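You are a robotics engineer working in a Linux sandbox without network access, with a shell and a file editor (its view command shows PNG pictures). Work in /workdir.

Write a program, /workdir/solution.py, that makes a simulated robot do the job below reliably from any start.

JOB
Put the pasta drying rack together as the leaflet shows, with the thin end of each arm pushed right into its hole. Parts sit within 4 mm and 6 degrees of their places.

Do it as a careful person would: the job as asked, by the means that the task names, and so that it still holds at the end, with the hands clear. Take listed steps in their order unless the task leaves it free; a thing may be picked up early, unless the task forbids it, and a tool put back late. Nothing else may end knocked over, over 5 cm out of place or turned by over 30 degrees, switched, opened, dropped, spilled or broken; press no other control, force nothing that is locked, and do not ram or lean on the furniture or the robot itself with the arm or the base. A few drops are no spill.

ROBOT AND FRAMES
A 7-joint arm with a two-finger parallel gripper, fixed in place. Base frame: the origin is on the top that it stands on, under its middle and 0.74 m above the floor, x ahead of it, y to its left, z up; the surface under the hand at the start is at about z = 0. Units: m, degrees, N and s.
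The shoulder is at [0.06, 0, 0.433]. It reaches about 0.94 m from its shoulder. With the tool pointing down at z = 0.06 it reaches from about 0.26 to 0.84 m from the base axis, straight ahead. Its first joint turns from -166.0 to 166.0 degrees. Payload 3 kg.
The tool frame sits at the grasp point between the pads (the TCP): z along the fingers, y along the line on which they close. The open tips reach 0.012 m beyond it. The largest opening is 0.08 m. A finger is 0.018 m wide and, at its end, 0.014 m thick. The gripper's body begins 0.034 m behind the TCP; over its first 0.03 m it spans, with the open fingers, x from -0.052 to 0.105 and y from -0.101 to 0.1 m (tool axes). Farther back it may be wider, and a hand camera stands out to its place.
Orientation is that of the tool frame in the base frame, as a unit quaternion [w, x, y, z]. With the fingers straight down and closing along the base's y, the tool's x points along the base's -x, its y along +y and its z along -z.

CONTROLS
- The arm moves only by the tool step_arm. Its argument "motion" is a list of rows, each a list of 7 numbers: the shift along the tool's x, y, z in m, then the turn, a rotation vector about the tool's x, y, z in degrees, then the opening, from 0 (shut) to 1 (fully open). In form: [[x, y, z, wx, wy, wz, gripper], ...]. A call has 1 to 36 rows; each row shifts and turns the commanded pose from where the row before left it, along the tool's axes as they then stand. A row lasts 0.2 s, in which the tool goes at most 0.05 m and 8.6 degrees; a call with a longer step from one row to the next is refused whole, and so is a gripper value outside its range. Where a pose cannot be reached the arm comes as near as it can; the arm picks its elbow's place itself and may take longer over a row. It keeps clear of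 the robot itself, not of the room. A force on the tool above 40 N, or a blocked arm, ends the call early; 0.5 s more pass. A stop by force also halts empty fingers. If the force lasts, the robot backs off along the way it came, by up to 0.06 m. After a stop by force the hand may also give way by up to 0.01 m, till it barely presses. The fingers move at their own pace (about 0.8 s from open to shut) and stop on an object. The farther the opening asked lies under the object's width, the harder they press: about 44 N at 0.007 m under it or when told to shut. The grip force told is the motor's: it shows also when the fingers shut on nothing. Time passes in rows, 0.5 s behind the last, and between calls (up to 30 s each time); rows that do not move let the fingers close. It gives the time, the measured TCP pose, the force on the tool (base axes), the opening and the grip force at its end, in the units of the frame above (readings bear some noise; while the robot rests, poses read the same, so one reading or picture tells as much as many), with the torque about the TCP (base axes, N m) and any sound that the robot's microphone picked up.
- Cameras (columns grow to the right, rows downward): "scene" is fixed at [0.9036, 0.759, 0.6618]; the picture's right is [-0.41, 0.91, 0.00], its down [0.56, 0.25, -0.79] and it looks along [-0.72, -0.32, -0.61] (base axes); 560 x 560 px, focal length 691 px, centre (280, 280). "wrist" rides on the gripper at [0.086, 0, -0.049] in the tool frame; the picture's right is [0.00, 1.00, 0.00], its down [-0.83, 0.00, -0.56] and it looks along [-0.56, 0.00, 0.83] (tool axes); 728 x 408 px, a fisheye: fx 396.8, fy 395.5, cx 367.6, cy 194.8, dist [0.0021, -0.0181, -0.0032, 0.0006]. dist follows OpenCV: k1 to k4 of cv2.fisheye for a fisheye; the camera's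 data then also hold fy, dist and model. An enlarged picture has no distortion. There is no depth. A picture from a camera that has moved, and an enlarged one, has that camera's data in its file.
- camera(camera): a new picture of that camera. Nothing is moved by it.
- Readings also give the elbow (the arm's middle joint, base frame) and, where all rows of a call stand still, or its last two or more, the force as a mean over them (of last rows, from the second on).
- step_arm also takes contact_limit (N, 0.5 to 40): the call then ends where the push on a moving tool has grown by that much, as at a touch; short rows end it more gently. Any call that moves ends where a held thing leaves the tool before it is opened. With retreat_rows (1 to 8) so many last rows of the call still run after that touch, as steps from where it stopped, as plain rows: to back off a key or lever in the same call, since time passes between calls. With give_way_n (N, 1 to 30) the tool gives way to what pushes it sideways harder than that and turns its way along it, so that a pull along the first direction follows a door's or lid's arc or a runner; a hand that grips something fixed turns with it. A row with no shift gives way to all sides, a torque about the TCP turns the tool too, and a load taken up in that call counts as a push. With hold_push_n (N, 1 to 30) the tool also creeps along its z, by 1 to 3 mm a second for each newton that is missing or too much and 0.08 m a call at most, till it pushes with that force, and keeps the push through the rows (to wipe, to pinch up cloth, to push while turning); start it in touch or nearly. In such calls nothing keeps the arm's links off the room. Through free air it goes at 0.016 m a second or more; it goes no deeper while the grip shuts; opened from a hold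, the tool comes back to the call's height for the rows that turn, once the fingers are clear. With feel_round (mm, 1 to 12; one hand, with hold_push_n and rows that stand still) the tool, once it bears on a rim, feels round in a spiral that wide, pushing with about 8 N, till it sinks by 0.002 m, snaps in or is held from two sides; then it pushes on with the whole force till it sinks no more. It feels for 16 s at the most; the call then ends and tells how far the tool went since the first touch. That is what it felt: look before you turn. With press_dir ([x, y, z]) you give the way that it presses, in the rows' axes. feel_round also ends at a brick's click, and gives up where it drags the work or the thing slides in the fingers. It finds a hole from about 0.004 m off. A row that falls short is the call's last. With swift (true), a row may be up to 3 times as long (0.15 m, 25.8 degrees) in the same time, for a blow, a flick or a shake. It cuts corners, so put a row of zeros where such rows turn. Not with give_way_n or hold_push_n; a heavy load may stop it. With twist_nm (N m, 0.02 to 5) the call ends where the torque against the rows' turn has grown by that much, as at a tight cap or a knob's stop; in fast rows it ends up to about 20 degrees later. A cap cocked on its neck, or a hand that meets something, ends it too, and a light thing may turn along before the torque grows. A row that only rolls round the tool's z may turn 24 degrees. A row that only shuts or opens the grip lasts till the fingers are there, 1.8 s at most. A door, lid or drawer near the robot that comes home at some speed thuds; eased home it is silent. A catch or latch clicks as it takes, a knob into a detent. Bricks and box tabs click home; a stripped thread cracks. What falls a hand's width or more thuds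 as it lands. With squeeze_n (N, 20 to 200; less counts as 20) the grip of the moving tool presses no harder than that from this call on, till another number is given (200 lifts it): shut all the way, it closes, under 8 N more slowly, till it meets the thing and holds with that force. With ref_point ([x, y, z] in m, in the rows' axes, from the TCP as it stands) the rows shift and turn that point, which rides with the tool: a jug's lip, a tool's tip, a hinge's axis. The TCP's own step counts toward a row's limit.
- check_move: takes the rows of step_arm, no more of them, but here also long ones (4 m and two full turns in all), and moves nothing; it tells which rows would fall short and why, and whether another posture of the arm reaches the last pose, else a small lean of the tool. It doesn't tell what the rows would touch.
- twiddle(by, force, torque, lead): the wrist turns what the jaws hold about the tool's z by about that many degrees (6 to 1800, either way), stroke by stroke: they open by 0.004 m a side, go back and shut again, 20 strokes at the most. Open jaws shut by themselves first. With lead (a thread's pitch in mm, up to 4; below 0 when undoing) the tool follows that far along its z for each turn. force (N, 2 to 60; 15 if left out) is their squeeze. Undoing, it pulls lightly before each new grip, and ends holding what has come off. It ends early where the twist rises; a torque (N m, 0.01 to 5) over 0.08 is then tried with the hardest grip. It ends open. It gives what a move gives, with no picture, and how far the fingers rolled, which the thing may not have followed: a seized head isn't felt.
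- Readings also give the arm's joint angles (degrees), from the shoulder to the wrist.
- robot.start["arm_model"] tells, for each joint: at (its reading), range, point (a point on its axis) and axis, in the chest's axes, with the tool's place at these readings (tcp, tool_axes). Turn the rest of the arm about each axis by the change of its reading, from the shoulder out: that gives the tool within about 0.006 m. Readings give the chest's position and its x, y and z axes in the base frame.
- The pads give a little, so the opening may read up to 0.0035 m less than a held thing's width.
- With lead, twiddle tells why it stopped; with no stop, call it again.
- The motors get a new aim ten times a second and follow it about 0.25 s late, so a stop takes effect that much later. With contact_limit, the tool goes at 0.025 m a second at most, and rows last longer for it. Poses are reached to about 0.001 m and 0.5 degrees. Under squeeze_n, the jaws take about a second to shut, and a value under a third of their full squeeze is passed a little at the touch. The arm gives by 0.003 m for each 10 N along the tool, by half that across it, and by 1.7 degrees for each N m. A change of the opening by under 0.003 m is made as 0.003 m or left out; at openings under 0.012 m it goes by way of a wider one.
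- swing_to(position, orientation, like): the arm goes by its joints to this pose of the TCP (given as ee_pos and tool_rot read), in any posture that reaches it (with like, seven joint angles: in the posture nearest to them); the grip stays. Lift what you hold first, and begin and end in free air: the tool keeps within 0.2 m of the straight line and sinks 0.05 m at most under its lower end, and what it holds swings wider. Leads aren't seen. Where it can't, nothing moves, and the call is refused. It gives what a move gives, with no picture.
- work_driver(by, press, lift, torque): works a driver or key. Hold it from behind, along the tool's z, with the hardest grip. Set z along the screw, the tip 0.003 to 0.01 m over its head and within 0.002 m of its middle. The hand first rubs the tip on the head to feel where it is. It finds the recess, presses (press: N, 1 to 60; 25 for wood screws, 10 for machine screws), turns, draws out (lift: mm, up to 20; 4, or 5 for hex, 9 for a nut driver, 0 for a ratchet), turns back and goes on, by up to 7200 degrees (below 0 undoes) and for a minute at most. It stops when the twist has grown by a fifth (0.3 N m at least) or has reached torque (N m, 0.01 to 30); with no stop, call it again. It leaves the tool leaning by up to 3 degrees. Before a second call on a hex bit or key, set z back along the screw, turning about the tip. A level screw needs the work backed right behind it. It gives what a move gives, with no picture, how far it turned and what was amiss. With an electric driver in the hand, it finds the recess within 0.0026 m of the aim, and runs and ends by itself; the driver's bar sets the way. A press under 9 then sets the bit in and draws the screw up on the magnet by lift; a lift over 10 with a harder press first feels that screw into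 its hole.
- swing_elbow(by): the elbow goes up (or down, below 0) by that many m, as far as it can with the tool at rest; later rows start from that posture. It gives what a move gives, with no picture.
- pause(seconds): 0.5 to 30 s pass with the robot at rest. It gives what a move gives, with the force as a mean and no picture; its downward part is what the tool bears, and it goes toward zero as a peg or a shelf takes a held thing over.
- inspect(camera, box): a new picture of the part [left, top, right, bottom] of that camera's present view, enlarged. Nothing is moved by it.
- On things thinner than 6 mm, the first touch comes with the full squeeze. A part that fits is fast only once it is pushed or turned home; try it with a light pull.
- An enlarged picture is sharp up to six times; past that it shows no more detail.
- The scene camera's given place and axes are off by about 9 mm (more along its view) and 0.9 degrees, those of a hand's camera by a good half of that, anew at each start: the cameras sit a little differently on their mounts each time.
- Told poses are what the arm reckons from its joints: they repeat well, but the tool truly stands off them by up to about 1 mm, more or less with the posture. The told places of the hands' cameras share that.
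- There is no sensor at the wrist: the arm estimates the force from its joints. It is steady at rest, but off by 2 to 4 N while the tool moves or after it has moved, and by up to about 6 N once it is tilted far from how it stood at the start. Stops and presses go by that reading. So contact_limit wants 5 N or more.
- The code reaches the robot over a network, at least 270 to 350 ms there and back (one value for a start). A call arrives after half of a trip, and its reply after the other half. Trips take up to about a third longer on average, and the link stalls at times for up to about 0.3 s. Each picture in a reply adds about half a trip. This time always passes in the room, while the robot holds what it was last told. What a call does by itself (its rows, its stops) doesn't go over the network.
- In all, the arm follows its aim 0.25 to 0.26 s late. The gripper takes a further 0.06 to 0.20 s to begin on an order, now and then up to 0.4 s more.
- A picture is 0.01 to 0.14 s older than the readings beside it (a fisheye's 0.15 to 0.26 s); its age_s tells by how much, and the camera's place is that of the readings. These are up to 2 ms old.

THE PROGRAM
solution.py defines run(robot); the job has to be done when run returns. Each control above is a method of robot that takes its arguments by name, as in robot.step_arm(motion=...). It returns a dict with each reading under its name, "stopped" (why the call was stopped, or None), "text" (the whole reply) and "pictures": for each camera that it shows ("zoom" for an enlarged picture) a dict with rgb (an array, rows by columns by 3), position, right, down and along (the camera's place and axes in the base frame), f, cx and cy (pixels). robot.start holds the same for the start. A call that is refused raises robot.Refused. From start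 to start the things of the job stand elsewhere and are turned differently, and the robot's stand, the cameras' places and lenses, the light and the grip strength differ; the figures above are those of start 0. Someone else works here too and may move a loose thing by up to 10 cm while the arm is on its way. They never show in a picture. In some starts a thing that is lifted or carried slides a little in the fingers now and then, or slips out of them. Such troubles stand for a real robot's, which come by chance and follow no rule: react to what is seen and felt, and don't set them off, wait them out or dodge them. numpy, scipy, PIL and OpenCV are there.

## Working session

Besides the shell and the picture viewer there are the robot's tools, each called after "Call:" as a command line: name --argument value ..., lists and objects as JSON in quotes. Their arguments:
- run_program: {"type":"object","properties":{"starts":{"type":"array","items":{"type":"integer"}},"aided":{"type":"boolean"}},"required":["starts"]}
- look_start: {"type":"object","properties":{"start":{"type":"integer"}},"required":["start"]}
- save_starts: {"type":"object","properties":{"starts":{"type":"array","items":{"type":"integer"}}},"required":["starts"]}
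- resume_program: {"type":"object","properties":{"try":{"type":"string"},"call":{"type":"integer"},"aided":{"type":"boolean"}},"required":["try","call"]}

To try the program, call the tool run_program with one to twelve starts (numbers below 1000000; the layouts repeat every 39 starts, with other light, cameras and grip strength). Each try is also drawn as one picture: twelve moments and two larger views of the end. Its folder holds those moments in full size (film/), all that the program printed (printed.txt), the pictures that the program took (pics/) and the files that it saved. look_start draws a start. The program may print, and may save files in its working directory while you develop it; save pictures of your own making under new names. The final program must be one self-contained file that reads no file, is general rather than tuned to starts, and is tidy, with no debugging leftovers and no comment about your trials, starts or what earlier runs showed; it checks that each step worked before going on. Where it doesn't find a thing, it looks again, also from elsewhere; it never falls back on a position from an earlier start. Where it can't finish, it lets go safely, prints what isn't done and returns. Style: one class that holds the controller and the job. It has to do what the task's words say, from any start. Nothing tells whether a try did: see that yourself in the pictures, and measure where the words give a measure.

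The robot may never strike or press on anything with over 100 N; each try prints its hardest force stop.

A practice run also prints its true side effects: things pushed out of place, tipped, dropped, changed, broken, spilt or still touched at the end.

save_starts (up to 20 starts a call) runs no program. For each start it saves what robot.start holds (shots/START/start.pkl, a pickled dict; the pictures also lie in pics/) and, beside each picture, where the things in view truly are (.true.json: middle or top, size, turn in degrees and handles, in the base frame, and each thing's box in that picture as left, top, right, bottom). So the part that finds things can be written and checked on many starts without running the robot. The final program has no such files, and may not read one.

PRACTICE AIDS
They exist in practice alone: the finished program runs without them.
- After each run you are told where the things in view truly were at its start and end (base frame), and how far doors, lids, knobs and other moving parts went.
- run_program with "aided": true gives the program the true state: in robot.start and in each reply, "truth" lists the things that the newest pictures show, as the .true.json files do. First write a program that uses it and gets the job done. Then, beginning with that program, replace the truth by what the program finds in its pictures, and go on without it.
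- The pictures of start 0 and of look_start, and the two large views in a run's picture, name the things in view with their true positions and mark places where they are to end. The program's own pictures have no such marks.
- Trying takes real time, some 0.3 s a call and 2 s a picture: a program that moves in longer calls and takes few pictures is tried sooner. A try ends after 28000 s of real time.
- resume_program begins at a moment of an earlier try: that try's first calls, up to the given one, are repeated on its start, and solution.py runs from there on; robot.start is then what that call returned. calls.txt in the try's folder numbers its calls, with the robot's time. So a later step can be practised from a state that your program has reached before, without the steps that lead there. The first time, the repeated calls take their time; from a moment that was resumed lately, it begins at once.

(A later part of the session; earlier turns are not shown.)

```bash
cd /workdir; ls; wc -l src/*.py dev/*.py tools/*.py; cat src/a_head.py src/b_motion.py
```

```text
dev
out
pics
runs
shots
solution.py
src
start0
tools
   244 src/a_head.py
   284 src/b_motion.py
   167 src/c_vision.py
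   137 src/d_find.py
   157 src/e_stock.py
   182 src/f_hands.py
   336 src/g_job.py
    69 dev/base.py
     4 dev/cal9.py
    26 dev/drop.py
    10 dev/e1.py
    12 dev/e10.py
    16 dev/e11.py
    12 dev/e12.py
    21 dev/e2.py
    10 dev/e3.py
    14 dev/e4.py
    28 dev/e5.py
    41 dev/e6.py
    37 dev/e7.py
    10 dev/e8.py
    19 dev/e9.py
    17 dev/f1.py
    19 dev/f2.py
     2 dev/f3.py
     1 dev/full.py
     2 dev/g1.py
    17 dev/g2.py
    27 dev/kin.py
    93 dev/vis.py
   100 dev/x.py
     7 tools/bd.py
    28 tools/cal1.py
    15 tools/cal2.py
    23 tools/cmp.py
    13 tools/col.py
    22 tools/col2.py
    55 tools/dry.py
    10 tools/ed.py
    17 tools/en.py
    33 tools/env.py
    28 tools/feas.py
    13 tools/fs.py
    16 tools/gap.py
    17 tools/gapset.py
    18 tools/hand.py
    14 tools/hd.py
    19 tools/hole.py
    17 tools/hs.py
    21 tools/hset.py
    10 tools/ih.py
    13 tools/ih2.py
     9 tools/ih3.py
    14 tools/k1.py
     9 tools/lat.py
    18 tools/lc.py
    17 tools/leaf.py
     6 tools/lg.py
     9 tools/lm.py
    12 tools/m.py
    18 tools/mont.py
    47 tools/off.py
    11 tools/ov.py
    12 tools/sch.py
    16 tools/sm.py
    19 tools/st.py
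     5 tools/st2.py
    25 tools/summ.py
    11 tools/tru.py
    19 tools/why.py
    21 tools/why2.py
  2821 total
"""Puts the pasta drying rack together in the leaflet's order.

The post goes into the foot, the head onto the post, then come the four arms
that run square to the foot's sides and last the four diagonal ones.

Poses are 4 x 4 matrices in the base frame unless they are named otherwise.
Lengths are in m, joint angles in radians and all other angles in degrees.
"""
import contextlib
import functools
import itertools

import cv2
import numpy as np
from scipy.sparse.csgraph import dijkstra
from scipy.spatial.distance import cdist
from scipy.spatial.transform import Rotation

X, Y, Z = np.eye(3)


def unit(v):
    return v / (np.linalg.norm(v, axis=-1, keepdims=True) + 1e-12)


def pose(rotation=np.eye(3), place=(0, 0, 0)):
    result = np.eye(4)
    result[:3, :3], result[:3, 3] = rotation, place
    return result


def shift(*place):
    return pose(place=np.hstack(place))


def turn(axis, degrees):
    return pose(cv2.Rodrigues(np.radians(degrees) * np.asarray(axis, float))[0])


def nudge(six):
    """The pose for a shift and a rotation vector in radians."""
    return pose(cv2.Rodrigues(np.asarray(six[3:], float))[0], six[:3])


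def axes(place, x, z):
    """The pose at a place with that z axis, and its x axis as near to x as can be."""
    z = unit(z)
    y = unit(np.cross(z, x))
    return pose(np.column_stack([np.cross(y, z), y, z]), place)


def apply(frame, points):
    return np.asarray(points) @ frame[:3, :3].T + frame[:3, 3]


def heading(v):
    return np.degrees(np.arctan2(v[1], v[0]))


def gap(a, b):
    """Distance and angle between two poses."""
    angle = Rotation.from_matrix(a[:3, :3].T @ b[:3, :3]).magnitude()
    return np.linalg.norm(a[:3, 3] - b[:3, 3]), np.degrees(angle)


def between(a, b, step, degrees):
    """Evenly spaced poses on the straight way from a to b, without a."""
    distance, angle = gap(a, b)
    count = int(max(1, np.ceil(distance / step - 1e-6), np.ceil(angle / degrees - 1e-6)))
    spin = Rotation.from_matrix(a[:3, :3].T @ b[:3, :3]).as_rotvec()
    return [pose(a[:3, :3] @ cv2.Rodrigues(spin * t)[0], a[:3, 3] + t * (b[:3, 3] - a[:3, 3]))
            for t in np.arange(1, count + 1) / count]


def ramp(value, none, full):
    return np.clip((value - none) / (full - none), 0, 1)


def prism(sides, *levels):
    """Corners of a convex body round z, from (distance of its faces, height) pairs."""
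    a = 2 * np.pi * (np.arange(sides) + 0.5) / sides
    ring = np.column_stack([np.cos(a), np.sin(a), 0 * a]) / np.cos(np.pi / sides)
    return np.vstack([radius * ring + height * Z for radius, height in levels])


def block(half, radius, middle=(0, 0, 0)):
    """Corners of a box with rounded edges."""
    signs = np.array(list(itertools.product((-1, 1), repeat=3)))
    ways = unit(np.array([w for w in itertools.product(range(3), repeat=3) if max(w) == 2], float))
    return (signs[:, None] * (np.array(half) - radius + radius * ways)).reshape(-1, 3) + middle


def rim(x, y, width, weights):
    """Four strips round a rectangle, for a pattern."""
    return [(strip, weights) for strip in ((-x, x, y, y + width), (-x, x, -y - width, -y),
                                           (x, x + width, -y, y), (-x - width, -x, -y, y))]


def balls(radius, first, last=None, count=1):
    """A row of spheres, as x, y, z, radius."""
    return [(*p, radius) for p in np.linspace(first, first if last is None else last, count)]


# The kit. The foot's and the head's frames lie in their undersides, the post's in
# its middle and an arm's in its thin tip; z runs along the post, and toward that tip.
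KIT = {'foot': 1, 'post': 1, 'head': 1, 'arm': 8}
BOARD_HALF, BOARD_TOP = (0.33, 0.15), 0.012
RAIL_TOP, RAILS_Y = 0.024, (-0.09, 0.0)
FOOT_HALF, FOOT_HEIGHT = 0.088, 0.034
POST_HALF, POST_REACH, TENON_HALF, TENON = 0.013, 0.114, 0.008, 0.024
HEAD_HALF, HEAD_HEIGHT, HOLE_HEIGHT, HOLE_SLOPE = 0.029, 0.047, 0.0368, 2.0
ARM_RADIUS, ARM_LENGTH, PIN_RADIUS, PIN = 0.005, 0.1695, 0.004, 0.0172

# Each part as convex pieces, for finding its outline in a picture.
SHAPES = {
    'board': [block((*BOARD_HALF, BOARD_TOP / 2), 0.002, Z * BOARD_TOP / 2)],
    'foot': [block((FOOT_HALF, FOOT_HALF, FOOT_HEIGHT / 2), 0.003, Z * FOOT_HEIGHT / 2)],
    'post': [block((POST_HALF, POST_HALF, POST_REACH - TENON), 0.002),
             prism(4, (TENON_HALF - 0.0015, -POST_REACH), (TENON_HALF, 0.0015 - POST_REACH),
                   (TENON_HALF, POST_REACH - 0.0015), (TENON_HALF - 0.0015, POST_REACH))],
    'head': [prism(8, (HEAD_HALF - 0.0015, 0), (HEAD_HALF, 0.0015),
                   (HEAD_HALF, HEAD_HEIGHT - 0.0015), (HEAD_HALF - 0.0015, HEAD_HEIGHT))],
    'arm': [prism(24, (ARM_RADIUS - 0.001, -ARM_LENGTH), (ARM_RADIUS, 0.001 - ARM_LENGTH),
                  (ARM_RADIUS, -PIN)),
            prism(24, (PIN_RADIUS, -PIN), (PIN_RADIUS, -0.0012), (PIN_RADIUS - 0.0012, 0))],
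}

# Flat faces within that outline whose rims show from near by.
FACES = {'head': [prism(8, (HEAD_HALF - 0.0015, HEAD_HEIGHT))]}

# Each part as boxes (frame, half sizes, padding) where it is in the way, and as spheres when held.
BOXES = {
    'foot': [(shift(Z * FOOT_HEIGHT / 2), (FOOT_HALF, FOOT_HALF, FOOT_HEIGHT / 2), 0)],
    'post': [(np.eye(4), (POST_HALF, POST_HALF, POST_REACH), 0)],
    'head': [(shift(Z * HEAD_HEIGHT / 2) @ turn(Z, 45 * k), (HEAD_HALF, 0.012, HEAD_HEIGHT / 2), 0)
             for k in range(4)],
    'arm': [(shift(-Z * ARM_LENGTH / 2), (0, 0, ARM_LENGTH / 2 - 0.003), ARM_RADIUS)],
}
LOADS = {
    'post': balls(0.018, -0.1 * Z, 0.1 * Z, 11),
    'head': balls(0.034, 0.021 * Z, 0.026 * Z, 2),
    'arm': balls(0.006, -0.165 * Z, -0.005 * Z, 21),
}

# What each thing looks like from above: rectangles (x from, x to, y from, y to), each with
# what speaks for and against it there, as weights of table, board, pale and dark wood.
PALE, DARK = np.eye(4)[2:]
PATTERNS = {
    'board': [((-0.33, 0.33, -0.15, 0.15), (-1, 1, 0, 0)), ((-0.29, 0.29, -0.13, 0.04), (PALE + DARK) / 2)]
    + rim(0.335, 0.155, 0.035, (0.1, -0.1, 0, 0)),
    'foot': [((-0.085, 0.085, -0.085, 0.085), DARK)] + rim(0.092, 0.092, 0.012, -DARK / 4),
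    'post': [((-0.11, 0.11, -0.011, 0.011), PALE)] + rim(0.118, 0.018, 0.012, -PALE / 3),
    'head': [((-0.022, 0.022, -0.022, 0.022), DARK)] + rim(0.035, 0.035, 0.01, -DARK / 4),
    'arm': [((-0.082, 0.082, -0.003, 0.003), PALE)] + rim(0.087, 0.007, 0.005, -PALE / 4),
}
# The height at which each pattern is sought, the size of the cells and the angles to try.
SEARCHES = {'board': (0.012, 0.008, range(0, 360, 3)), 'foot': (0.046, 0.004, range(0, 90, 2)),
            'post': (0.03, 0.003, range(0, 180, 3)), 'head': (0.045, 0.003, range(0, 90, 30)),
            'arm': (0.025, 0.002, range(0, 180, 2))}
# How far a part that was seen lying may be off, along and about its own axes.
SPREADS = {'board': (0.01, 0.01, 0.0002, 0.02, 0.02, 2), 'foot': (0.01, 0.01, 0.0002, 0.02, 0.02, 3),
           'head': (0.006, 0.006, 0.0003, 0.1, 0.1, 6), 'post': (0.00005, 0.005, 0.005, 3, 0.02, 0.02),
           'arm': (0.00005, 0.005, 0.005, 3, 0.02, 0), 'aslant': (0.004, 0.005, 0.005, 3, 2, 0),
           'in hole': (0.001, 0.001, 0.001, 2, 2, 0)}

# The robot as spheres: the links by the joint that carries them, measured from the
# shoulder with the arm straight up, and the hand in the tool frame.
UPRIGHT = np.radians([0, 0, 0, 0, 0, 180, 0])
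LINKS = {
    2: balls(0.065, (0, 0, 0.12), (0, 0, 0.22), 3) + balls(0.06, (0.08, 0.055, 0.316)),
    3: balls(0.06, (0.08, -0.055, 0.316), (0.08, 0, 0.316), 2)
    + balls(0.06, (0.05, -0.03, 0.37), (0, 0, 0.43), 2),
    4: balls(0.058, (0, 0, 0.47), (0, 0.03, 0.53), 3) + balls(0.036, (0, 0.075, 0.56), (0, 0.092, 0.65), 4)
    + balls(0.053, (0, 0.08, 0.7), (0, 0.03, 0.7), 3),
    5: balls(0.053, (0, -0.005, 0.7), (0.088, 0, 0.7), 4) + balls(0.048, (0.088, 0, 0.738), (0.088, 0, 0.67), 3),
}
HAND = (balls(0.046, (0, 0, -0.155), (0, 0, -0.135), 2)
        + balls(0.028, (-0.018, -0.066, -0.133), (0.018, -0.066, -0.133), 2)
        + balls(0.014, (0, 0.06, -0.125), (0, 0.1, -0.12), 3)
        + balls(0.027, (0, -0.078, -0.092), (0, 0.078, -0.092), 6)
        + balls(0.025, (0, -0.08, -0.068), (0, 0.08, -0.068), 7)
        + balls(0.013, (-0.007, -0.089, -0.049), (-0.007, 0.089, -0.049), 12)
        + balls(0.013, (0.007, -0.089, -0.049), (0.007, 0.089, -0.049), 12)
        + balls(0.021, (-0.04, 0, -0.061), (-0.04, 0, -0.076), 2)
        + balls(0.013, (0.04, 0, -0.092), (0.075, 0, -0.078), 3) + balls(0.022, (0.097, 0, -0.067)))
FINGER = ([(x, y, z, 0.0045) for x in (-0.005, 0.005) for y in (0.004, 0.01) for z in (0.0075, 0, -0.007)]
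          + [(x, y, 0.011, 0.001) for x in (-0.008, 0.008) for y in (0.001, 0.013)]
          + balls(0.0105, (0, 0.012, -0.017), (0, 0.016, -0.029), 2))
FINGER_BOXES = [(0.007, 0.002, (0.0095, 0.007, 0.01)), (0.014, -0.022, (0.0105, 0.013, 0.016))]
# The first six joints of postures with the hand down and ahead, from which others are sought.
STANCES = [(0, 20, 0, 115, 0, 50), (30, 30, -30, 115, 20, 40), (-30, 30, 30, 115, -20, 40),
           (60, 40, -55, 115, 50, 30), (-60, 40, 55, 115, -50, 30), (45, 25, -10, 160, 60, 0), (-45, 25, 10, 160, -60, 0)]
FULL_OPENING = 0.08
SIGHT = 30  # from the tool's z to the middle of the view that the fingers leave free
MOUNT_SPREAD = (0.006, 0.006, 0.009, 0.6, 0.6, 0.6)

# For each part the opening with which it is approached and its width between the pads.
OPENINGS = {'post': 0.044, 'head': FULL_OPENING, 'arm': 0.022}
WIDTHS = {'post': 2 * POST_HALF, 'head': 2 * HEAD_HALF, 'arm': 2 * ARM_RADIUS}
ROLLS = (0, 10, -10, 25, -25, 45, -45)  # of the hand about an arm that it puts in
ENTRY_SLOPE = 4.0  # a little steeper than the hole, which tips up as the post gives
SAG = 500  # degrees that a free arm hangs for each m that it stands out
SEATED = 0.0015  # the widest gap between the head and the shoulder of an arm that is right in
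HEAD_SEEN = 0.8  # how well the head's outline has to lie on edges
# Where a tenon is tried, one after another, round the place where its socket seems to be.
POKES = 0.0025 * np.array([(0, 0), (1, 0), (-1, 0), (0, 1), (0, -1), (2, 0), (-2, 0), (1, 1), (-1, -1), (1, -1), (-1, 1)])
WARMTH_WEIGHT = 800
RELAY_COST = 20
# Where the camera looks, one after another, for the parts: x and y on the board, the
# distance, and the way that the hand faces with the leeway in that.
OUTLOOKS = [(0, -0.01, 0.46, 90, 0), (-0.17, -0.04, 0.33, 0, 0), (0.17, -0.04, 0.33, 0, 0),
            (0, -0.2, 0.4, 90, 180), (-0.3, -0.2, 0.35, 90, 180), (0.3, -0.2, 0.35, 90, 180),
            (0.35, 0.05, 0.35, 90, 180), (-0.35, 0.05, 0.35, 90, 180), (0, 0.08, 0.4, 90, 180)]


def middle_of(kind, place):
    return apply(place, BOXES[kind][0][0][:3, 3])


class RackBuilder:
    """Drives the robot through the job."""

    def __init__(self, robot):
        self.robot = robot
        self.random = np.random.default_rng(0)
        self.held = None
        self.read(robot.start)
        self.aim = self.tool.copy()
        self.opening = FULL_OPENING
        self.model_arm(robot.start)
        self.lens = robot.start['pictures']['wrist']
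        self.wrist = np.linalg.inv(self.tool) @ self.camera_pose(self.lens)
        self.mount = np.eye(4)
        self.board = None
        self.parts = {}
        self.loose_arms = []
        self.filled = set()
        self.fixed = set()
        self.bare = []
        self.standing_out = {}
        self.source = self.way_out = None
        self.misfits = 0
        self.next_hole = None
        self.stale = True

    # ---- The arm's kinematics ----

    def model_arm(self, start):
        model, chest = start['arm_model'], np.array(start['chest position'])
        self.reference, self.limits = np.radians(model['at']), np.radians(model['range'])
        self.pivots, self.hinges = np.array(model['point']) + chest, unit(np.array(model['axis']))
        self.twists = np.zeros((7, 4, 4))
        for twist, pivot, hinge in zip(self.twists, self.pivots, self.hinges):
            twist[:3, :3], twist[:3, 3] = np.cross(np.eye(3), hinge), np.cross(pivot, hinge)
        self.flange = axes(np.array(model['tcp']) + chest, *np.array(model['tool_axes'])[[0, 2]])
        upright = self.links(UPRIGHT[None])[0]
        self.link_balls = {
            joint: np.c_[apply(np.linalg.inv(upright[joint]), np.array(row)[:, :3] + self.pivots[1]),
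                         np.array(row)[:, 3]]
            for joint, row in LINKS.items()}

    def links(self, postures):
        """How each link is moved from the reference posture."""
        angle = (postures - self.reference)[..., None, None]
        moves = np.eye(4) + np.sin(angle) * self.twists + (1 - np.cos(angle)) * (self.twists @ self.twists)
        for joint in range(1, 7):
            moves[:, joint] = moves[:, joint - 1] @ moves[:, joint]
        return moves

    def forward(self, postures):
        """The tool's poses and Jacobians."""
        moves = self.links(postures)
        tools = moves[:, 6] @ self.flange
        hinges = (moves[..., :3, :3] @ self.hinges[..., None])[..., 0]
        pivots = (moves[..., :3, :3] @ self.pivots[..., None])[..., 0] + moves[..., :3, 3]
        columns = np.concatenate([np.cross(hinges, tools[:, None, :3, 3] - pivots), hinges], 2)
        return tools, columns.transpose(0, 2, 1)

    def solve(self, targets, postures, rounds, spare):
        """Moves postures to the targets by the least joint motion, as the robot does."""
        low, high = self.limits[:, 0] + spare, self.limits[:, 1] - spare
        for _ in range(rounds):
            tools, jacobian = self.forward(postures)
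            spin = Rotation.from_matrix(targets[:, :3, :3] @ tools[:, :3, :3].transpose(0, 2, 1))
            error = np.c_[targets[:, :3, 3] - tools[:, :3, 3], spin.as_rotvec()]
            normal = jacobian @ jacobian.transpose(0, 2, 1) + 1e-4 * np.eye(6)
            step = (jacobian.transpose(0, 2, 1) @ np.linalg.solve(normal, error[..., None]))[..., 0]
            step /= np.maximum(1, np.abs(step).max(1, keepdims=True) / 0.4)
            postures = np.clip(postures + step, low, high)
        return postures, np.linalg.norm(error * [1, 1, 1, 0.1, 0.1, 0.1], axis=1) < 5e-4

    # ---- What is in the way ----

    @staticmethod
    def boxes(things, margin=0):
        """The boxes, as (frame, half sizes, padding), of things given as (kind, pose)."""
        return [(place @ frame, half, padding + margin)
                for kind, place in things for frame, half, padding in BOXES[kind]]

    def things(self):
        """The parts whose places are known, as (kind, pose)."""
        arms = self.loose_arms + [self.seat(hole) for hole in self.filled]
        return list(self.parts.items()) + [('arm', arm) for arm in arms]

    def home(self, kind):
        """Where the post or the head belongs."""
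        height = POST_REACH - TENON if kind == 'post' else 2 * (POST_REACH - TENON)
        return self.parts['foot'] @ shift(Z * (FOOT_HEIGHT + height))

    def seat(self, hole, slope=HOLE_SLOPE, out=0):
        """Where the arm of that hole belongs. The even holes lie square to the foot's sides."""
        mouth = self.parts['head'] @ turn(Z, 45 * hole) @ shift(HEAD_HALF, 0, HOLE_HEIGHT)
        return mouth @ turn(Y, -90 - slope) @ shift((PIN - out) * Z)

    def rails(self):
        """The boxes of the notched strips on which the arms are laid out."""
        return [(self.board @ shift(side * 0.2125, y, 0.0195), (0.086, 0.006, 0.0075), 0)
                for side in (-1, 1) for y in RAILS_Y]

    def obstacles(self):
        boxes = [(shift(0, 0, -0.5), (3, 3, 0.5), -0.001),
                 (shift(-0.03, 0.04, 0.05), (0.185, 0.2, 0.05), 0),
                 (shift(-0.165, 0.15, 0.7), (0, 0, 0.7), 0.06)]
        if self.board is not None:
            # Behind the board stand the leaflet, cloths and the wall.
            near = [(np.eye(4), (*BOARD_HALF, BOARD_TOP), -0.001),
                    (shift(-0.27, 0.168, 0) @ turn(X, 56) @ shift(0, 0.16, -0.1), (0.3, 0.16, 0.1), 0),
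                    (shift(0.17, 0.3, 0), (0.16, 0.1, 0.03), 0.02),
                    (shift(0.17, 0.3, 0), (0.1, 0.04, 0.08), 0.035),
                    (shift(0, 0.9, 0), (3, 0.5, 3), 0)]
            boxes += [(self.board @ frame, half, padding) for frame, half, padding in near] + self.rails()
        return boxes + self.boxes(self.things())

    def clearance(self, postures, opening=None, loaded=True, boxes=None):
        """The least room round the robot and its load; the upper links count as a little thicker."""
        finger = np.array(FINGER) + [0, (self.opening if opening is None else opening) / 2, 0, 0]
        hand = np.vstack([np.array(HAND) + [0, 0, 0, 0.003], finger, finger * [1, -1, 1, 1]])
        if self.held and loaded:
            load = np.array(LOADS[self.held[0]])
            hand = np.vstack([hand, np.c_[apply(self.held[1], load[:, :3]), load[:, 3]]])
        rows = {joint: row + [0, 0, 0, 0.01] for joint, row in self.link_balls.items()}
        rows[6] = np.c_[apply(self.flange, hand[:, :3]), hand[:, 3]]
        moves = self.links(postures)
        centres = np.concatenate([moves[:, joint, :3, :3] @ row[:, :3].T + moves[:, joint, :3, 3:]
                                  for joint, row in rows.items()], 2).astype(np.float32)
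        radii = np.concatenate([row[:, 3] for row in rows.values()]).astype(np.float32)
        if boxes is not None:
            return self.room(centres, radii, boxes)
        far_end = len(rows[2]) + len(rows[3])
        trunk = centres[:, :, far_end:] - self.pivots[1][:, None]
        trunk[:, 2] = np.maximum(trunk[:, 2] - 0.1, 0)
        return np.minimum((np.linalg.norm(trunk, axis=1) - 0.13 - radii[far_end:]).min(1),
                          self.room(centres, radii, self.obstacles()))

    @staticmethod
    def room(centres, radii, boxes):
        """For each of several sets of spheres (centres as columns), the least distance to the boxes."""
        room = np.full(len(centres), np.inf)
        for frame, half, padding in boxes:
            back = np.linalg.inv(frame).astype(np.float32)
            out = np.abs(back[:3, :3] @ centres + back[:3, 3:]) - np.float32(half)[:, None]
            distance = np.sqrt((np.maximum(out, 0) ** 2).sum(1)) + np.minimum(out.max(1), 0)
            room = np.minimum(room, (distance - radii).min(1) - padding)
        return room

    # ---- Planning ----

    def seeds(self, tool):
        """Postures to start from, with the elbow and the wrist to either side."""
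        bearing = heading(tool[:3, 3] - 0.2 * tool[:3, 2])
        roll = (bearing + 180 - heading(np.cross(tool[:3, 1], -Z)) + 225) % 360 - 225
        guesses = [(bearing + first, *middle, last) for first, *middle in STANCES
                   for last in (roll, roll + 360 * (1 if roll < -45 else -1)) if -290 < last < 200]
        return np.clip(np.radians(guesses), *self.limits.T)

    def choose(self, strokes, costs, opening=None, least=0.001, loaded=1, more_seeds=()):
        """Ranks ways to run one of several strokes (equally long lists of tool poses).

        Returns (stroke's number, posture at its first pose, cost), best first. The load
        is minded on the first `loaded` poses only.
        """
        if not len(strokes):
            return []
        strokes = np.array(strokes)
        seeds = [[*self.seeds(stroke[0]), *more_seeds] for stroke in strokes]
        which = np.repeat(np.arange(len(strokes)), [len(s) for s in seeds])
        postures, good = self.solve(strokes[which, 0], np.vstack(seeds), 25, 0.12)
        which, first = which[good], postures[good]
        postures, room, ease = first, np.full(len(first), np.inf), np.full(len(first), np.inf)
        for k in range(strokes.shape[1]):
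            if not len(which):
                return []
            postures, good = self.solve(strokes[which, k], postures, 6, 0.07)
            here = self.clearance(postures, opening, k < loaded)
            room = np.minimum(room, here)
            stiffness = np.linalg.svd(self.forward(postures)[1], compute_uv=False)[:, -1]
            spare = np.minimum(postures - self.limits[:, 0], self.limits[:, 1] - postures).min(1)
            ease = np.minimum(ease, np.minimum(stiffness / 0.12, spare / 0.35))
            good &= (here > (max(least, 0.008) if k == 0 else least)) & (ease > 0.2) & (postures[:, 5] < 2.3)
            which, first, postures, room, ease = (a[good] for a in (which, first, postures, room, ease))
        cost = (np.asarray(costs)[which] + 2 * (1 - np.minimum(room / 0.012, 1)) ** 2
                + 3 * (1 - np.minimum(ease, 1)) ** 2 + 0.08 * np.linalg.norm(first - self.joints, axis=1)
                + 0.15 * first[:, 2] ** 2 + 0.05 * first[:, 4] ** 2)
        return [(which[k], first[k], cost[k]) for k in np.argsort(cost)]

    def detours(self, start, goal, count):
        """Random postures, mostly with the tool above the straight joint motion between two others."""
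        share, size, scatter = self.random.uniform([-0.5, 0, 0], [1.5, 1, 1], (count, 3)).T[..., None]
        postures = start + np.clip(share, 0, 1) * (goal - start)
        targets = self.forward(postures)[0]
        targets[:, :3, 3] += size ** 0.7 * self.random.uniform([-0.15, -0.15, 0.1], [0.15, 0.15, 0.4], (count, 3))
        postures = self.solve(targets, postures, 6, 0.1)[0] + scatter ** 2 * self.random.normal(0, 0.3, (count, 7))
        return np.clip(postures, self.limits[:, 0] + 0.1, self.limits[:, 1] - 0.1)

    def route(self, goal):
        """Postures through which straight joint motions lead to the goal, or None."""
        ends = np.array([self.joints, goal])
        end_room = self.clearance(ends)
        end_places = self.forward(ends)[0][:, :3, 3]

        def is_free(a, b, wanted):
            postures = np.linspace(a, b, 2 + int(np.abs(a - b) @ [36, 36, 30, 24, 12, 12, 8]))
            away = np.linalg.norm(self.forward(postures)[0][:, None, :3, 3] - end_places, axis=2)
            needed = np.minimum(wanted, (np.minimum(end_room, wanted) - 0.003 + 0.08 * away).min(1))
            return (self.clearance(postures[::6]) > needed[::6]).all() and (self.clearance(postures) > needed).all()

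        for wanted, count in ((0.03, 100), (0.03, 200), (0.015, 300), (0.006, 400)):
            if is_free(*ends, wanted):
                return [goal]
            nodes = self.detours(*ends, count)
            nodes = np.vstack([ends, nodes[(self.clearance(nodes) > wanted) & (nodes[:, 5] < 2.2)]])
            lengths = np.linalg.norm((nodes[:, None] - nodes) * [1, 1, 0.8, 0.8, 0.4, 0.4, 0.3], axis=2) + 0.25
            lengths = lengths ** 1.3
            checked = set()
            while len(checked) < 2 * count:
                before = dijkstra(lengths, indices=1, return_predecessors=True)[1]
                if before[0] < 0:
                    break
                path = [0]
                while path[-1] != 1:
                    path.append(before[path[-1]])
                for a, b in zip(path, path[1:]):
                    if (a, b) not in checked:
                        checked.add((a, b))
                        if not is_free(nodes[a], nodes[b], wanted):
                            lengths[a, b] = lengths[b, a] = np.inf
                            suspects = [node for node in (a, b) if node > 1]
                            lengths[suspects] *= 1.3
                            lengths[:, suspects] *= 1.3
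                            break
                else:
                    return list(nodes[path[1:]])
        return None

    # ---- Moving ----

    def read(self, reply):
        w, x, y, z = reply['tool_rot']
        self.tool = pose(Rotation.from_quat([x, y, z, w]).as_matrix(), reply['ee_pos'])
        self.joints = np.radians(reply['joint angles'])
        self.width = reply['grip_width']
        if self.held and self.width < WIDTHS[self.held[0]] - 0.006:
            kind, self.held, self.aim = self.held[0], None, self.tool.copy()
            raise RuntimeError(f'The {kind} slipped out of the fingers.')
        return reply

    def run_rows(self, poses, **options):
        """Commands the tool through the poses. Returns whether it got to the last one."""
        rows, before = [], self.aim
        for target in poses:
            step = np.linalg.inv(before) @ target
            spin = Rotation.from_matrix(step[:3, :3]).as_rotvec(degrees=True)
            rows.append([*step[:3, 3].tolist(), *spin.tolist(), self.opening / FULL_OPENING])
            before = target
        for k in range(0, len(rows), 36):
            reply = self.read(self.robot.step_arm(motion=rows[k:k + 36], **options))
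            if reply['stopped']:
                break
        distance, angle = gap(self.tool, before)
        arrived = not reply['stopped'] and distance < 0.008 and angle < 3
        self.aim = before if arrived else self.tool.copy()
        return arrived

    def glide(self, target, step=0.02, **options):
        return self.run_rows(between(self.aim, target, step, 4) + [target], **options)

    def touch(self, target):
        """Goes to a pose, slowly for the last bit, and stops where it meets something."""
        way = between(self.aim, target, 0.001, 1)
        return self.run_rows(way[3:-7:4] + way[-7:] + [target], contact_limit=8)

    def set_opening(self, opening, **options):
        self.opening = opening
        self.run_rows([self.aim] * 2, **options)

    def swing(self, posture):
        """Goes to a posture by the joints, in pieces that keep the tool near a straight line and turn it little."""
        places = self.forward(np.linspace(self.joints, posture, 9))[0][:, :3, 3]
        bow = np.linalg.norm(places - np.linspace(places[0], places[-1], 9), axis=1).max()
        dip = places[[0, -1], 2].min() - places[:, 2].min()
        if bow > 0.08 or dip > 0.025 or np.abs(posture - self.joints).max() > 2.4:
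            return self.swing((self.joints + posture) / 2) and self.swing(posture)
        target = self.forward(posture[None])[0][0]
        x, y, z, w = Rotation.from_matrix(target[:3, :3]).as_quat().tolist()
        try:
            reply = self.read(self.robot.swing_to(position=target[:3, 3].tolist(), orientation=[w, x, y, z],
                                                  like=np.degrees(posture).tolist()))
        except self.robot.Refused:
            return False
        arrived = not reply['stopped'] and gap(self.tool, target)[0] < 0.008
        self.aim = target if arrived else self.tool.copy()
        if reply['stopped']:
            raise RuntimeError('The arm was stopped on its way.')
        return arrived

    def go(self, strokes, costs, travel=None, **options):
        """Takes the tool to the start of the best stroke, with the fingers set to `travel` if given.

        Returns that stroke's number, or None.
        """
        ranked = self.choose(strokes, costs, more_seeds=[self.joints], **options)
        if ranked and travel not in (None, self.opening):
            self.set_opening(travel)
        for number, posture, _ in ranked[:2] + ranked[2::max(1, len(ranked) // 4)]:
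            path = self.route(posture)
            if path is not None and all(self.swing(step) for step in path):
                return number
        return None
```

```bash
cd /workdir; cat src/c_vision.py src/d_find.py
```

```text
    # ---- Pictures ----

    @staticmethod
    def camera_pose(picture):
        return pose(np.column_stack([picture[key] for key in ('right', 'down', 'along')]), picture['position'])

    def keep(self, picture, mounted=True):
        """Adds the camera's pose, the hand's state and a smoothed copy to a picture.

        The wrist camera's pose is derived from the tool's, so that what is seen agrees with what is commanded.
        """
        frame = self.tool @ self.wrist if mounted else self.camera_pose(picture)
        smooth = cv2.GaussianBlur(picture['rgb'].astype(np.float32), (0, 0), 0.8)
        return dict(picture, frame=frame, smooth=smooth, width=self.width, load=self.held, mounted=mounted)

    def picture(self):
        return self.keep(self.robot.camera(camera='wrist')['pictures']['wrist'])

    def zoom(self, points, border=0.008):
        """An enlarged wrist picture of the part of the view that shows these points."""
        seen = apply(np.linalg.inv(self.tool @ self.wrist @ self.mount), points)
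        pixels = self.project(self.lens, seen)
        size = np.array(self.lens['rgb'].shape[1::-1])
        reach = np.ptp(np.clip(pixels, 0, size), axis=0).max() / 2 + border * self.lens['f'] / seen[:, 2].mean()
        reach = np.clip(reach, 40, size[1] / 2)
        middle = np.clip((pixels.min(0) + pixels.max(0)) / 2, reach, size - reach)
        box = np.r_[middle - reach, middle + reach].round().astype(int).tolist()
        return self.keep(self.robot.inspect(camera='wrist', box=box)['pictures']['zoom'])

    def eye(self, picture):
        """Where the camera truly stood."""
        return picture['frame'] @ self.mount if picture['mounted'] else picture['frame']

    def hand_in(self, picture):
        return picture['frame'] @ np.linalg.inv(self.wrist)

    @staticmethod
    def project(picture, points):
        """Pixels of points given in the camera's frame."""
        flat = points[..., :2] / np.maximum(points[..., 2:], 1e-4)
        if 'dist' in picture:
            radius = np.linalg.norm(flat, axis=-1, keepdims=True) + 1e-9
            angle = np.arctan(radius)
            flat = flat * angle * np.polyval([*picture['dist'][::-1], 1], angle ** 2) / radius
        return flat * [picture['f'], picture.get('fy', picture['f'])] + [picture['cx'] - 0.5, picture['cy'] - 0.5]

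    def in_sight(self, picture, points, boxes=()):
        """Which points lie in the picture with neither the hand nor one of the boxes before them."""
        eye = self.eye(picture)
        seen = apply(np.linalg.inv(eye), points)
        pixels = self.project(picture, seen)
        clear = (seen[:, 2] > 0.015) & ((pixels > 3) & (pixels < np.array(picture['rgb'].shape[1::-1]) - 4)).all(1)
        boxes = list(boxes)
        if picture['mounted']:
            for side, (y, z, half) in itertools.product((-1, 1), FINGER_BOXES):
                frame = self.hand_in(picture) @ shift(0, side * (picture['width'] / 2 + y), z)
                boxes.append((frame, half, 0.0015))
            if picture['load']:
                kind, grip = picture['load']
                boxes += self.boxes([(kind, self.hand_in(picture) @ grip)], 0.001)
        for frame, half, padding in boxes:
            back = np.linalg.inv(frame)
            origin = apply(back, eye[:3, 3])
            rays = apply(back, points) - origin + 1e-12
            hits = (np.array([-1, 1])[:, None, None] * (np.array(half) + padding) - origin) / rays
            enter, leave = hits.min(0).max(1), hits.max(0).min(1)
            clear &= (enter > leave) | (enter > 1) | (leave < 0)
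        return clear

    # ---- Measuring parts by their outlines ----

    def outline(self, picture, kind, place, fine=True):
        """Points along a part's outline in its own frame, their normals in the picture, and which are on its rim."""
        view = np.linalg.inv(self.eye(picture)) @ place
        near = fine and np.linalg.norm(view[:3, 3]) < picture['f'] / 4000
        pieces = [apply(view, corners) for corners in SHAPES[kind] + FACES.get(kind, []) * int(near)]
        solids = set(range(len(SHAPES[kind])))
        flats = [np.float32(piece[:, :2] / np.maximum(piece[:, 2:], 0.002)) for piece in pieces]
        hulls = [cv2.convexHull(flat, returnPoints=False).ravel() for flat in flats]
        points, normals, rims = [], [], []
        for k, (piece, hull) in enumerate(zip(pieces, hulls)):
            first, along = piece[hull], piece[np.roll(hull, -1)] - piece[hull]
            lengths = np.linalg.norm(self.project(picture, first + along) - self.project(picture, first), axis=1)
            ends = np.r_[0, np.cumsum(np.minimum(lengths, 3000) + 1e-6)]
            side, share = np.divmod(np.interp(np.arange(2, ends[-1], 5), ends, np.arange(len(ends))), 1)
            side = side.astype(int)
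            on = first[side] + share[:, None] * along[side]
            tangent = unit(self.project(picture, on + 1e-4 * unit(along[side])) - self.project(picture, on))
            outer = np.ones(len(on), bool)
            for other in solids - {k} if k in solids else ():
                ring = flats[other][hulls[other]]
                out = unit((np.roll(ring, -1, 0) - ring)[:, ::-1] * [1, -1])
                outer &= (((on[:, :2] / on[:, 2:])[:, None] - ring) * out).sum(2).max(1) > 2 / picture['f']
            points.append(on[outer])
            normals.append(tangent[outer, ::-1] * [1, -1])
            rims += [k in solids] * outer.sum()
        return apply(np.linalg.inv(view), np.vstack(points)), np.vstack(normals), np.array(rims, bool)

    @staticmethod
    def edges(picture, pixels, normals, reach, on_table):
        """How far along each normal the best edge lies, in pixels, and whether there is one.

        On the pale table an arm's shadow stands out more than the arm, so there the hue counts most.
        """
        steps = np.arange(-reach - 1.5, reach + 1.6, 0.5)
        profile = 0
        for aside in (-1.5, 0, 1.5):
            spots = np.float32(pixels[:, None] + steps[:, None] * normals[:, None]
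                               + aside * normals[:, None, ::-1] * [1, -1])
            profile += cv2.remap(picture['smooth'], spots[..., 0], spots[..., 1], cv2.INTER_CUBIC,
                                 borderMode=cv2.BORDER_REPLICATE) / 3
        warmth = profile[..., 0] - profile[..., 2]
        warmth *= WARMTH_WEIGHT / (profile[..., 0] + profile[..., 2] + 30) if on_table else 1.4
        profile = np.dstack([profile, warmth])
        strength, steps = np.linalg.norm(profile[:, 2:] - profile[:, :-2], axis=2), steps[1:-1]
        left, here, right = strength[:, :-2], strength[:, 1:-1], strength[:, 2:]
        score = here * ((here >= left) & (here > right)) * np.exp(-0.5 * (steps[1:-1] / reach) ** 2)
        best = np.arange(len(pixels)), score.argmax(1)
        bend = np.minimum(left[best] - 2 * here[best] + right[best], -1e-6)
        return steps[1:-1][best[1]] + 0.25 * (left[best] - right[best]) / bend, score[best] > 4

    def fit(self, things, pictures, reach, boxes=(), calibrate=False):
        """Lays the outlines of things on the edges in the pictures.

        Each thing is (kind, guessed pose, spread), the spread being how far the guess may be
        off along and about its own axes (m, degrees). With calibrate, the wrist camera's seat
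        is fitted too. Returns for each thing its pose, its support (the share of its outline
        that lies on edges) and how many points of that outline are in sight.
        """
        spreads = np.array([spread for _, _, spread in things] + [MOUNT_SPREAD], float)
        spreads[:, 3:] = np.radians(spreads[:, 3:])
        spreads = spreads.ravel() * np.repeat([1] * len(things) + [calibrate], 6)
        moves, mount, fine = np.zeros((len(things) + 1, 6)), self.mount, reach < 0.001
        for reach in [*np.geomspace(reach, 0.0006, 2 + int(np.log2(reach / 0.0004))), 0.0004, 0.0004]:
            rows, misses, support = [], [], np.zeros((len(things), 2))
            for (k, (kind, guess, _)), picture in itertools.product(enumerate(things), pictures):
                place = guess @ nudge(moves[k])
                points, normals, on_rim = self.outline(picture, kind, place, fine)
                shown = self.in_sight(picture, apply(place, points), boxes)
                if shown.sum() < 5:
                    continue
                view = np.linalg.inv(self.eye(picture)) @ place
                points, normals, seen = points[shown], normals[shown], apply(view, points[shown])
                pixels = self.project(picture, seen)
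                window = max(2.0, reach * picture['f'] / np.median(np.linalg.norm(seen, axis=1)))
                miss, found = self.edges(picture, pixels, normals, window, kind == 'arm' and guess[2, 3] < BOARD_TOP)
                support[k] += np.exp(-(2 * miss[found] / window) ** 2).sum(), on_rim[shown].sum()
                slope = np.column_stack([((self.project(picture, seen + 1e-6 * way) - pixels) * normals).sum(1) / 1e-6
                                         for way in np.eye(3)])
                own = slope @ view[:3, :3]
                row = np.zeros((len(miss), len(moves), 6))
                row[:, k] = np.c_[own, np.cross(points, own)]
                row[:, -1] = -np.c_[slope, np.cross(seen, slope)] * picture['mounted']
                rows.append(row[found].reshape(-1, len(spreads)) * spreads / (window / 4))
                misses.append(miss[found] / (window / 4))
            if not rows:
                break
            rows, misses = np.vstack(rows), np.concatenate(misses)
            so_far, step = moves.ravel() / np.maximum(spreads, 1e-12), np.zeros(len(spreads))
            for softness in (4, 2, 1, 1, 1, 1):
                weighted = rows.T * 0.15 / (1 + ((rows @ step - misses) / softness) ** 2)
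                step = np.linalg.solve(weighted @ rows + np.eye(len(step)), weighted @ misses - so_far)
            moves += (step * spreads).reshape(-1, 6)
            self.mount = mount @ nudge(moves[-1])
        return [(guess @ nudge(move), hits / max(count, 30), max(count, 30))
                for (_, guess, _), move, (hits, count) in zip(things, moves, support)]

    # ---- Finding things by their colours ----

    def along_sight(self, picture, points, height):
        """The points slid along their lines of sight to that height."""
        eye = self.eye(picture)[:3, 3]
        return eye + (points - eye) * (eye[2] - height) / (eye[2] - points[..., 2:])

    def chart(self, picture, frame, reach, cell, boxes=()):
        """Maps of how much a square on a level plane looks like the table, the board and pale and dark wood."""
        side = np.arange(-round(reach / cell), round(reach / cell) + 1) * cell
        points = apply(frame, np.dstack([*np.meshgrid(side, side), np.zeros((len(side),) * 2)]))
        pixels = np.float32(self.project(picture, apply(np.linalg.inv(self.eye(picture)), points)))
        shown = self.in_sight(picture, self.along_sight(picture, points.reshape(-1, 3), BOARD_TOP), boxes)
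        sample = np.log(picture['smooth'][::4, ::4].reshape(-1, 3) + 2)
        low, high = np.percentile(sample[:, 1], [55, 85])
        white = np.median(sample[(sample[:, 1] >= low) & (sample[:, 1] <= high)], axis=0)
        tint = np.log(cv2.remap(picture['smooth'], pixels[..., 0], pixels[..., 1], cv2.INTER_LINEAR) + 2) - white
        red, green, blue = tint.transpose(2, 0, 1)
        warmth = red - blue
        wood = ramp(warmth, 0.15, 0.3) * ramp(green - blue, 0.08, 0.16) * ramp(red - green, -0.1, 0)
        pale = ramp(green + 4 * (2 * green - red - blue), -0.6, -0.2)
        maps = [ramp(np.abs(warmth), 0.2, 0.1) * ramp(green, -0.6, -0.35),
                ramp(warmth, -0.06, -0.14) * ramp(green, -1.5, -1.1) * ramp(green - blue, 0.1, 0),
                wood * pale, wood * (1 - pale)]
        return np.float32(np.dstack(maps) * shown.reshape(*green.shape, 1))

    @staticmethod
    def search(maps, cell, pattern, angles):
        """How well a pattern matches the maps at each cell, and at which angle it does best."""
        reach = max(np.hypot(*np.abs(np.reshape(box, (2, 2))).max(1)) for box, _ in pattern)
        x, y = np.meshgrid(*[np.arange(-int(reach / cell) - 1, int(reach / cell) + 2) * cell] * 2)
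        best, best_angle = np.full(maps.shape[:2], -np.inf), np.zeros(maps.shape[:2])
        for angle in angles:
            c, s = np.cos(np.radians(angle)), np.sin(np.radians(angle))
            u, v, kernel = c * x + s * y, c * y - s * x, 0
            for (left, right, near, far), weights in pattern:
                inside = ramp(np.minimum(np.minimum(u - left, right - u), np.minimum(v - near, far - v)),
                              -cell / 2, cell / 2)
                kernel += np.float32(inside[..., None] / inside.sum() * weights)
            score = sum(cv2.filter2D(maps[..., k], -1, kernel[..., k], borderType=cv2.BORDER_CONSTANT)
                        for k in range(4) if kernel[..., k].any())
            best_angle[score > best], best = angle, np.maximum(score, best)
        return best, best_angle

    def matches(self, kind, picture, frame, reach, boxes=()):
        """Where round a frame a thing's pattern matches, best first. The poses' x runs along the pattern's."""
        height, cell, angles = SEARCHES[kind]
        frame = frame @ shift(Z * height)
        score, angle = self.search(self.chart(picture, frame, reach, cell, boxes), cell, PATTERNS[kind], angles)
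        rows, columns = np.nonzero((score >= cv2.dilate(score, np.ones((5, 5)))) & (score > 0.5))
        middle = len(score) // 2
        return [frame @ shift((c - middle) * cell, (r - middle) * cell, 0) @ turn(Z, angle[r, c])
                for r, c in sorted(zip(rows, columns), key=lambda spot: -score[spot])]

    def floors(self, point):
        """The heights of what a part may be resting on at a point, the likeliest first."""
        x, y, _ = apply(np.linalg.inv(self.board), point)
        on_foot = 'foot' in self.parts and np.abs(
            apply(np.linalg.inv(self.parts['foot']), point)[:2]).max() < FOOT_HALF + 0.015
        outside = max(abs(x) - BOARD_HALF[0], abs(y) - BOARD_HALF[1])
        options = [(BOARD_TOP + FOOT_HEIGHT, on_foot), (RAIL_TOP, 0.12 < abs(x) < 0.31 and -0.15 < y < 0.06),
                   (BOARD_TOP, outside < 0.015), (0, outside > -0.015)]
        return [height for height, possible in options if possible]

    def guesses(self, kind, picture, match):
        """The poses that a thing may have whose pattern matched there."""
        middle, along = match[:3, 3], match[:3, 0]
        if kind in ('board', 'foot'):
            return [axes(middle * [1, 1, 0] + Z * BOARD_TOP * (kind == 'foot'), along, Z)]
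        if kind == 'head':
            return [axes(self.along_sight(picture, middle, floor + 0.028) - 0.028 * Z, along, Z) @ turn(Z, yaw)
                    for floor in self.floors(middle) for yaw in (0, 15, 30)]
        radius, half = (POST_HALF, POST_REACH) if kind == 'post' else (ARM_RADIUS, ARM_LENGTH / 2)
        ends = middle - half * along, middle + half * along
        heights = [(floor, floor) for floor in self.floors(middle)]
        heights += [pair for pair in itertools.product(*map(self.floors, ends)) if pair[0] != pair[1]]
        poses = []
        for pair in heights:
            a, b = (self.along_sight(picture, end, floor + radius) for end, floor in zip(ends, pair))
            level = axes((a + b) / 2, Z, b - a)
            core = np.linspace(a, b, 30)
            if self.room(core.T[None], radius, self.rails()).item() > -0.004:
                poses += [level] if kind == 'post' else [level @ turn(X, flip) @ shift(Z * half) for flip in (0, 180)]
        return poses

    def best_fit(self, kind, guesses, pictures, reach, spread, boxes=()):
        """Of the fits from several guesses, the likeliest first, the one that explains most, and its support."""
        fits = [self.fit([(kind, guess, spread)], pictures, reach, boxes)[0] for guess in guesses]
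        merits = [(support - 0.35 - 0.002 * rank) * count for rank, (_, support, count) in enumerate(fits)]
        return fits[np.argmax(merits)][:2] if fits else (None, 0)

    def fit_lying(self, kind, guesses, pictures, reach, boxes=()):
        """The best fit of a loose part: flat on what is known to be under it, unless it clearly lies otherwise."""
        if kind not in ('post', 'arm'):
            return self.best_fit(kind, guesses, pictures, reach, SPREADS[kind], boxes)
        flat = self.best_fit(kind, [guess for guess in guesses if abs(guess[2, 2]) < 0.02], pictures, reach,
                             SPREADS[kind], boxes)
        free = flat if flat[1] > 0.75 else self.best_fit(kind, guesses, pictures, reach, SPREADS['aslant'], boxes)
        if free[1] < flat[1] + 0.08:
            return flat
        height, tilt = middle_of(kind, free[0])[2], abs(free[0][2, 2]) * ARM_LENGTH / 2
        differs = flat[0] is None or abs(height - middle_of(kind, flat[0])[2]) + tilt > 0.007
        return free if differs and height - tilt > 0.001 else flat

    def spot(self, kind, pictures, count=1):
        """Finds up to so many more parts of a kind."""
        found = []
        for picture in pictures:
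            known = [(k, place) for k, place in self.things() if kind != 'foot' and (k != 'foot' or kind == 'head')]
            masks = self.boxes(known + [(kind, place) for place in found], 0.002)
            for match in self.matches(kind, picture, self.board @ shift(0, -0.1, 0), 0.6, masks)[:count + 3]:
                if len(found) < count and apply(np.linalg.inv(self.board), match[:3, 3])[1] < 0.2:
                    place, support = self.fit_lying(kind, self.guesses(kind, picture, match), pictures, 0.006,
                                                    self.boxes(known))
                    others = found + [other for k, other in known if k == kind]
                    if support > 0.5 and all(np.linalg.norm(middle_of(kind, place) - middle_of(kind, other)) > 0.006
                                             for other in others):
                        found.append(place)
            if len(found) == count:
                break
        return found

    def view(self, target, distance, facing, spread=180, lean=0):
        """Moves so that the wrist camera sees a point from that distance, if it can.

        The camera's side of the hand points toward `facing`, give or take `spread`, and
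        the line of sight leans that way by about `lean`.
        """
        sight = self.wrist[:3, 3] + distance * turn(Y, -SIGHT)[:3, 2]
        poses, costs = [], []
        for yaw, pitch, bank in itertools.product(range(-150, 181, 30), (0, -15, 12), (0, -15, 15, -30, 30)):
            if abs(yaw) <= spread or (spread == 0 and yaw == 180):
                down = turn(Z, facing + yaw) @ turn(X, 180)
                poses.append([shift(target) @ down @ turn(X, bank) @ turn(Y, SIGHT + lean + pitch) @ shift(-sight)])
                costs.append(abs(pitch) / 20 + abs(bank) / 25 + (abs(yaw) / 120 if 0 < spread < 180 else 0))
        return self.go(poses, costs, least=0.02) is not None
```

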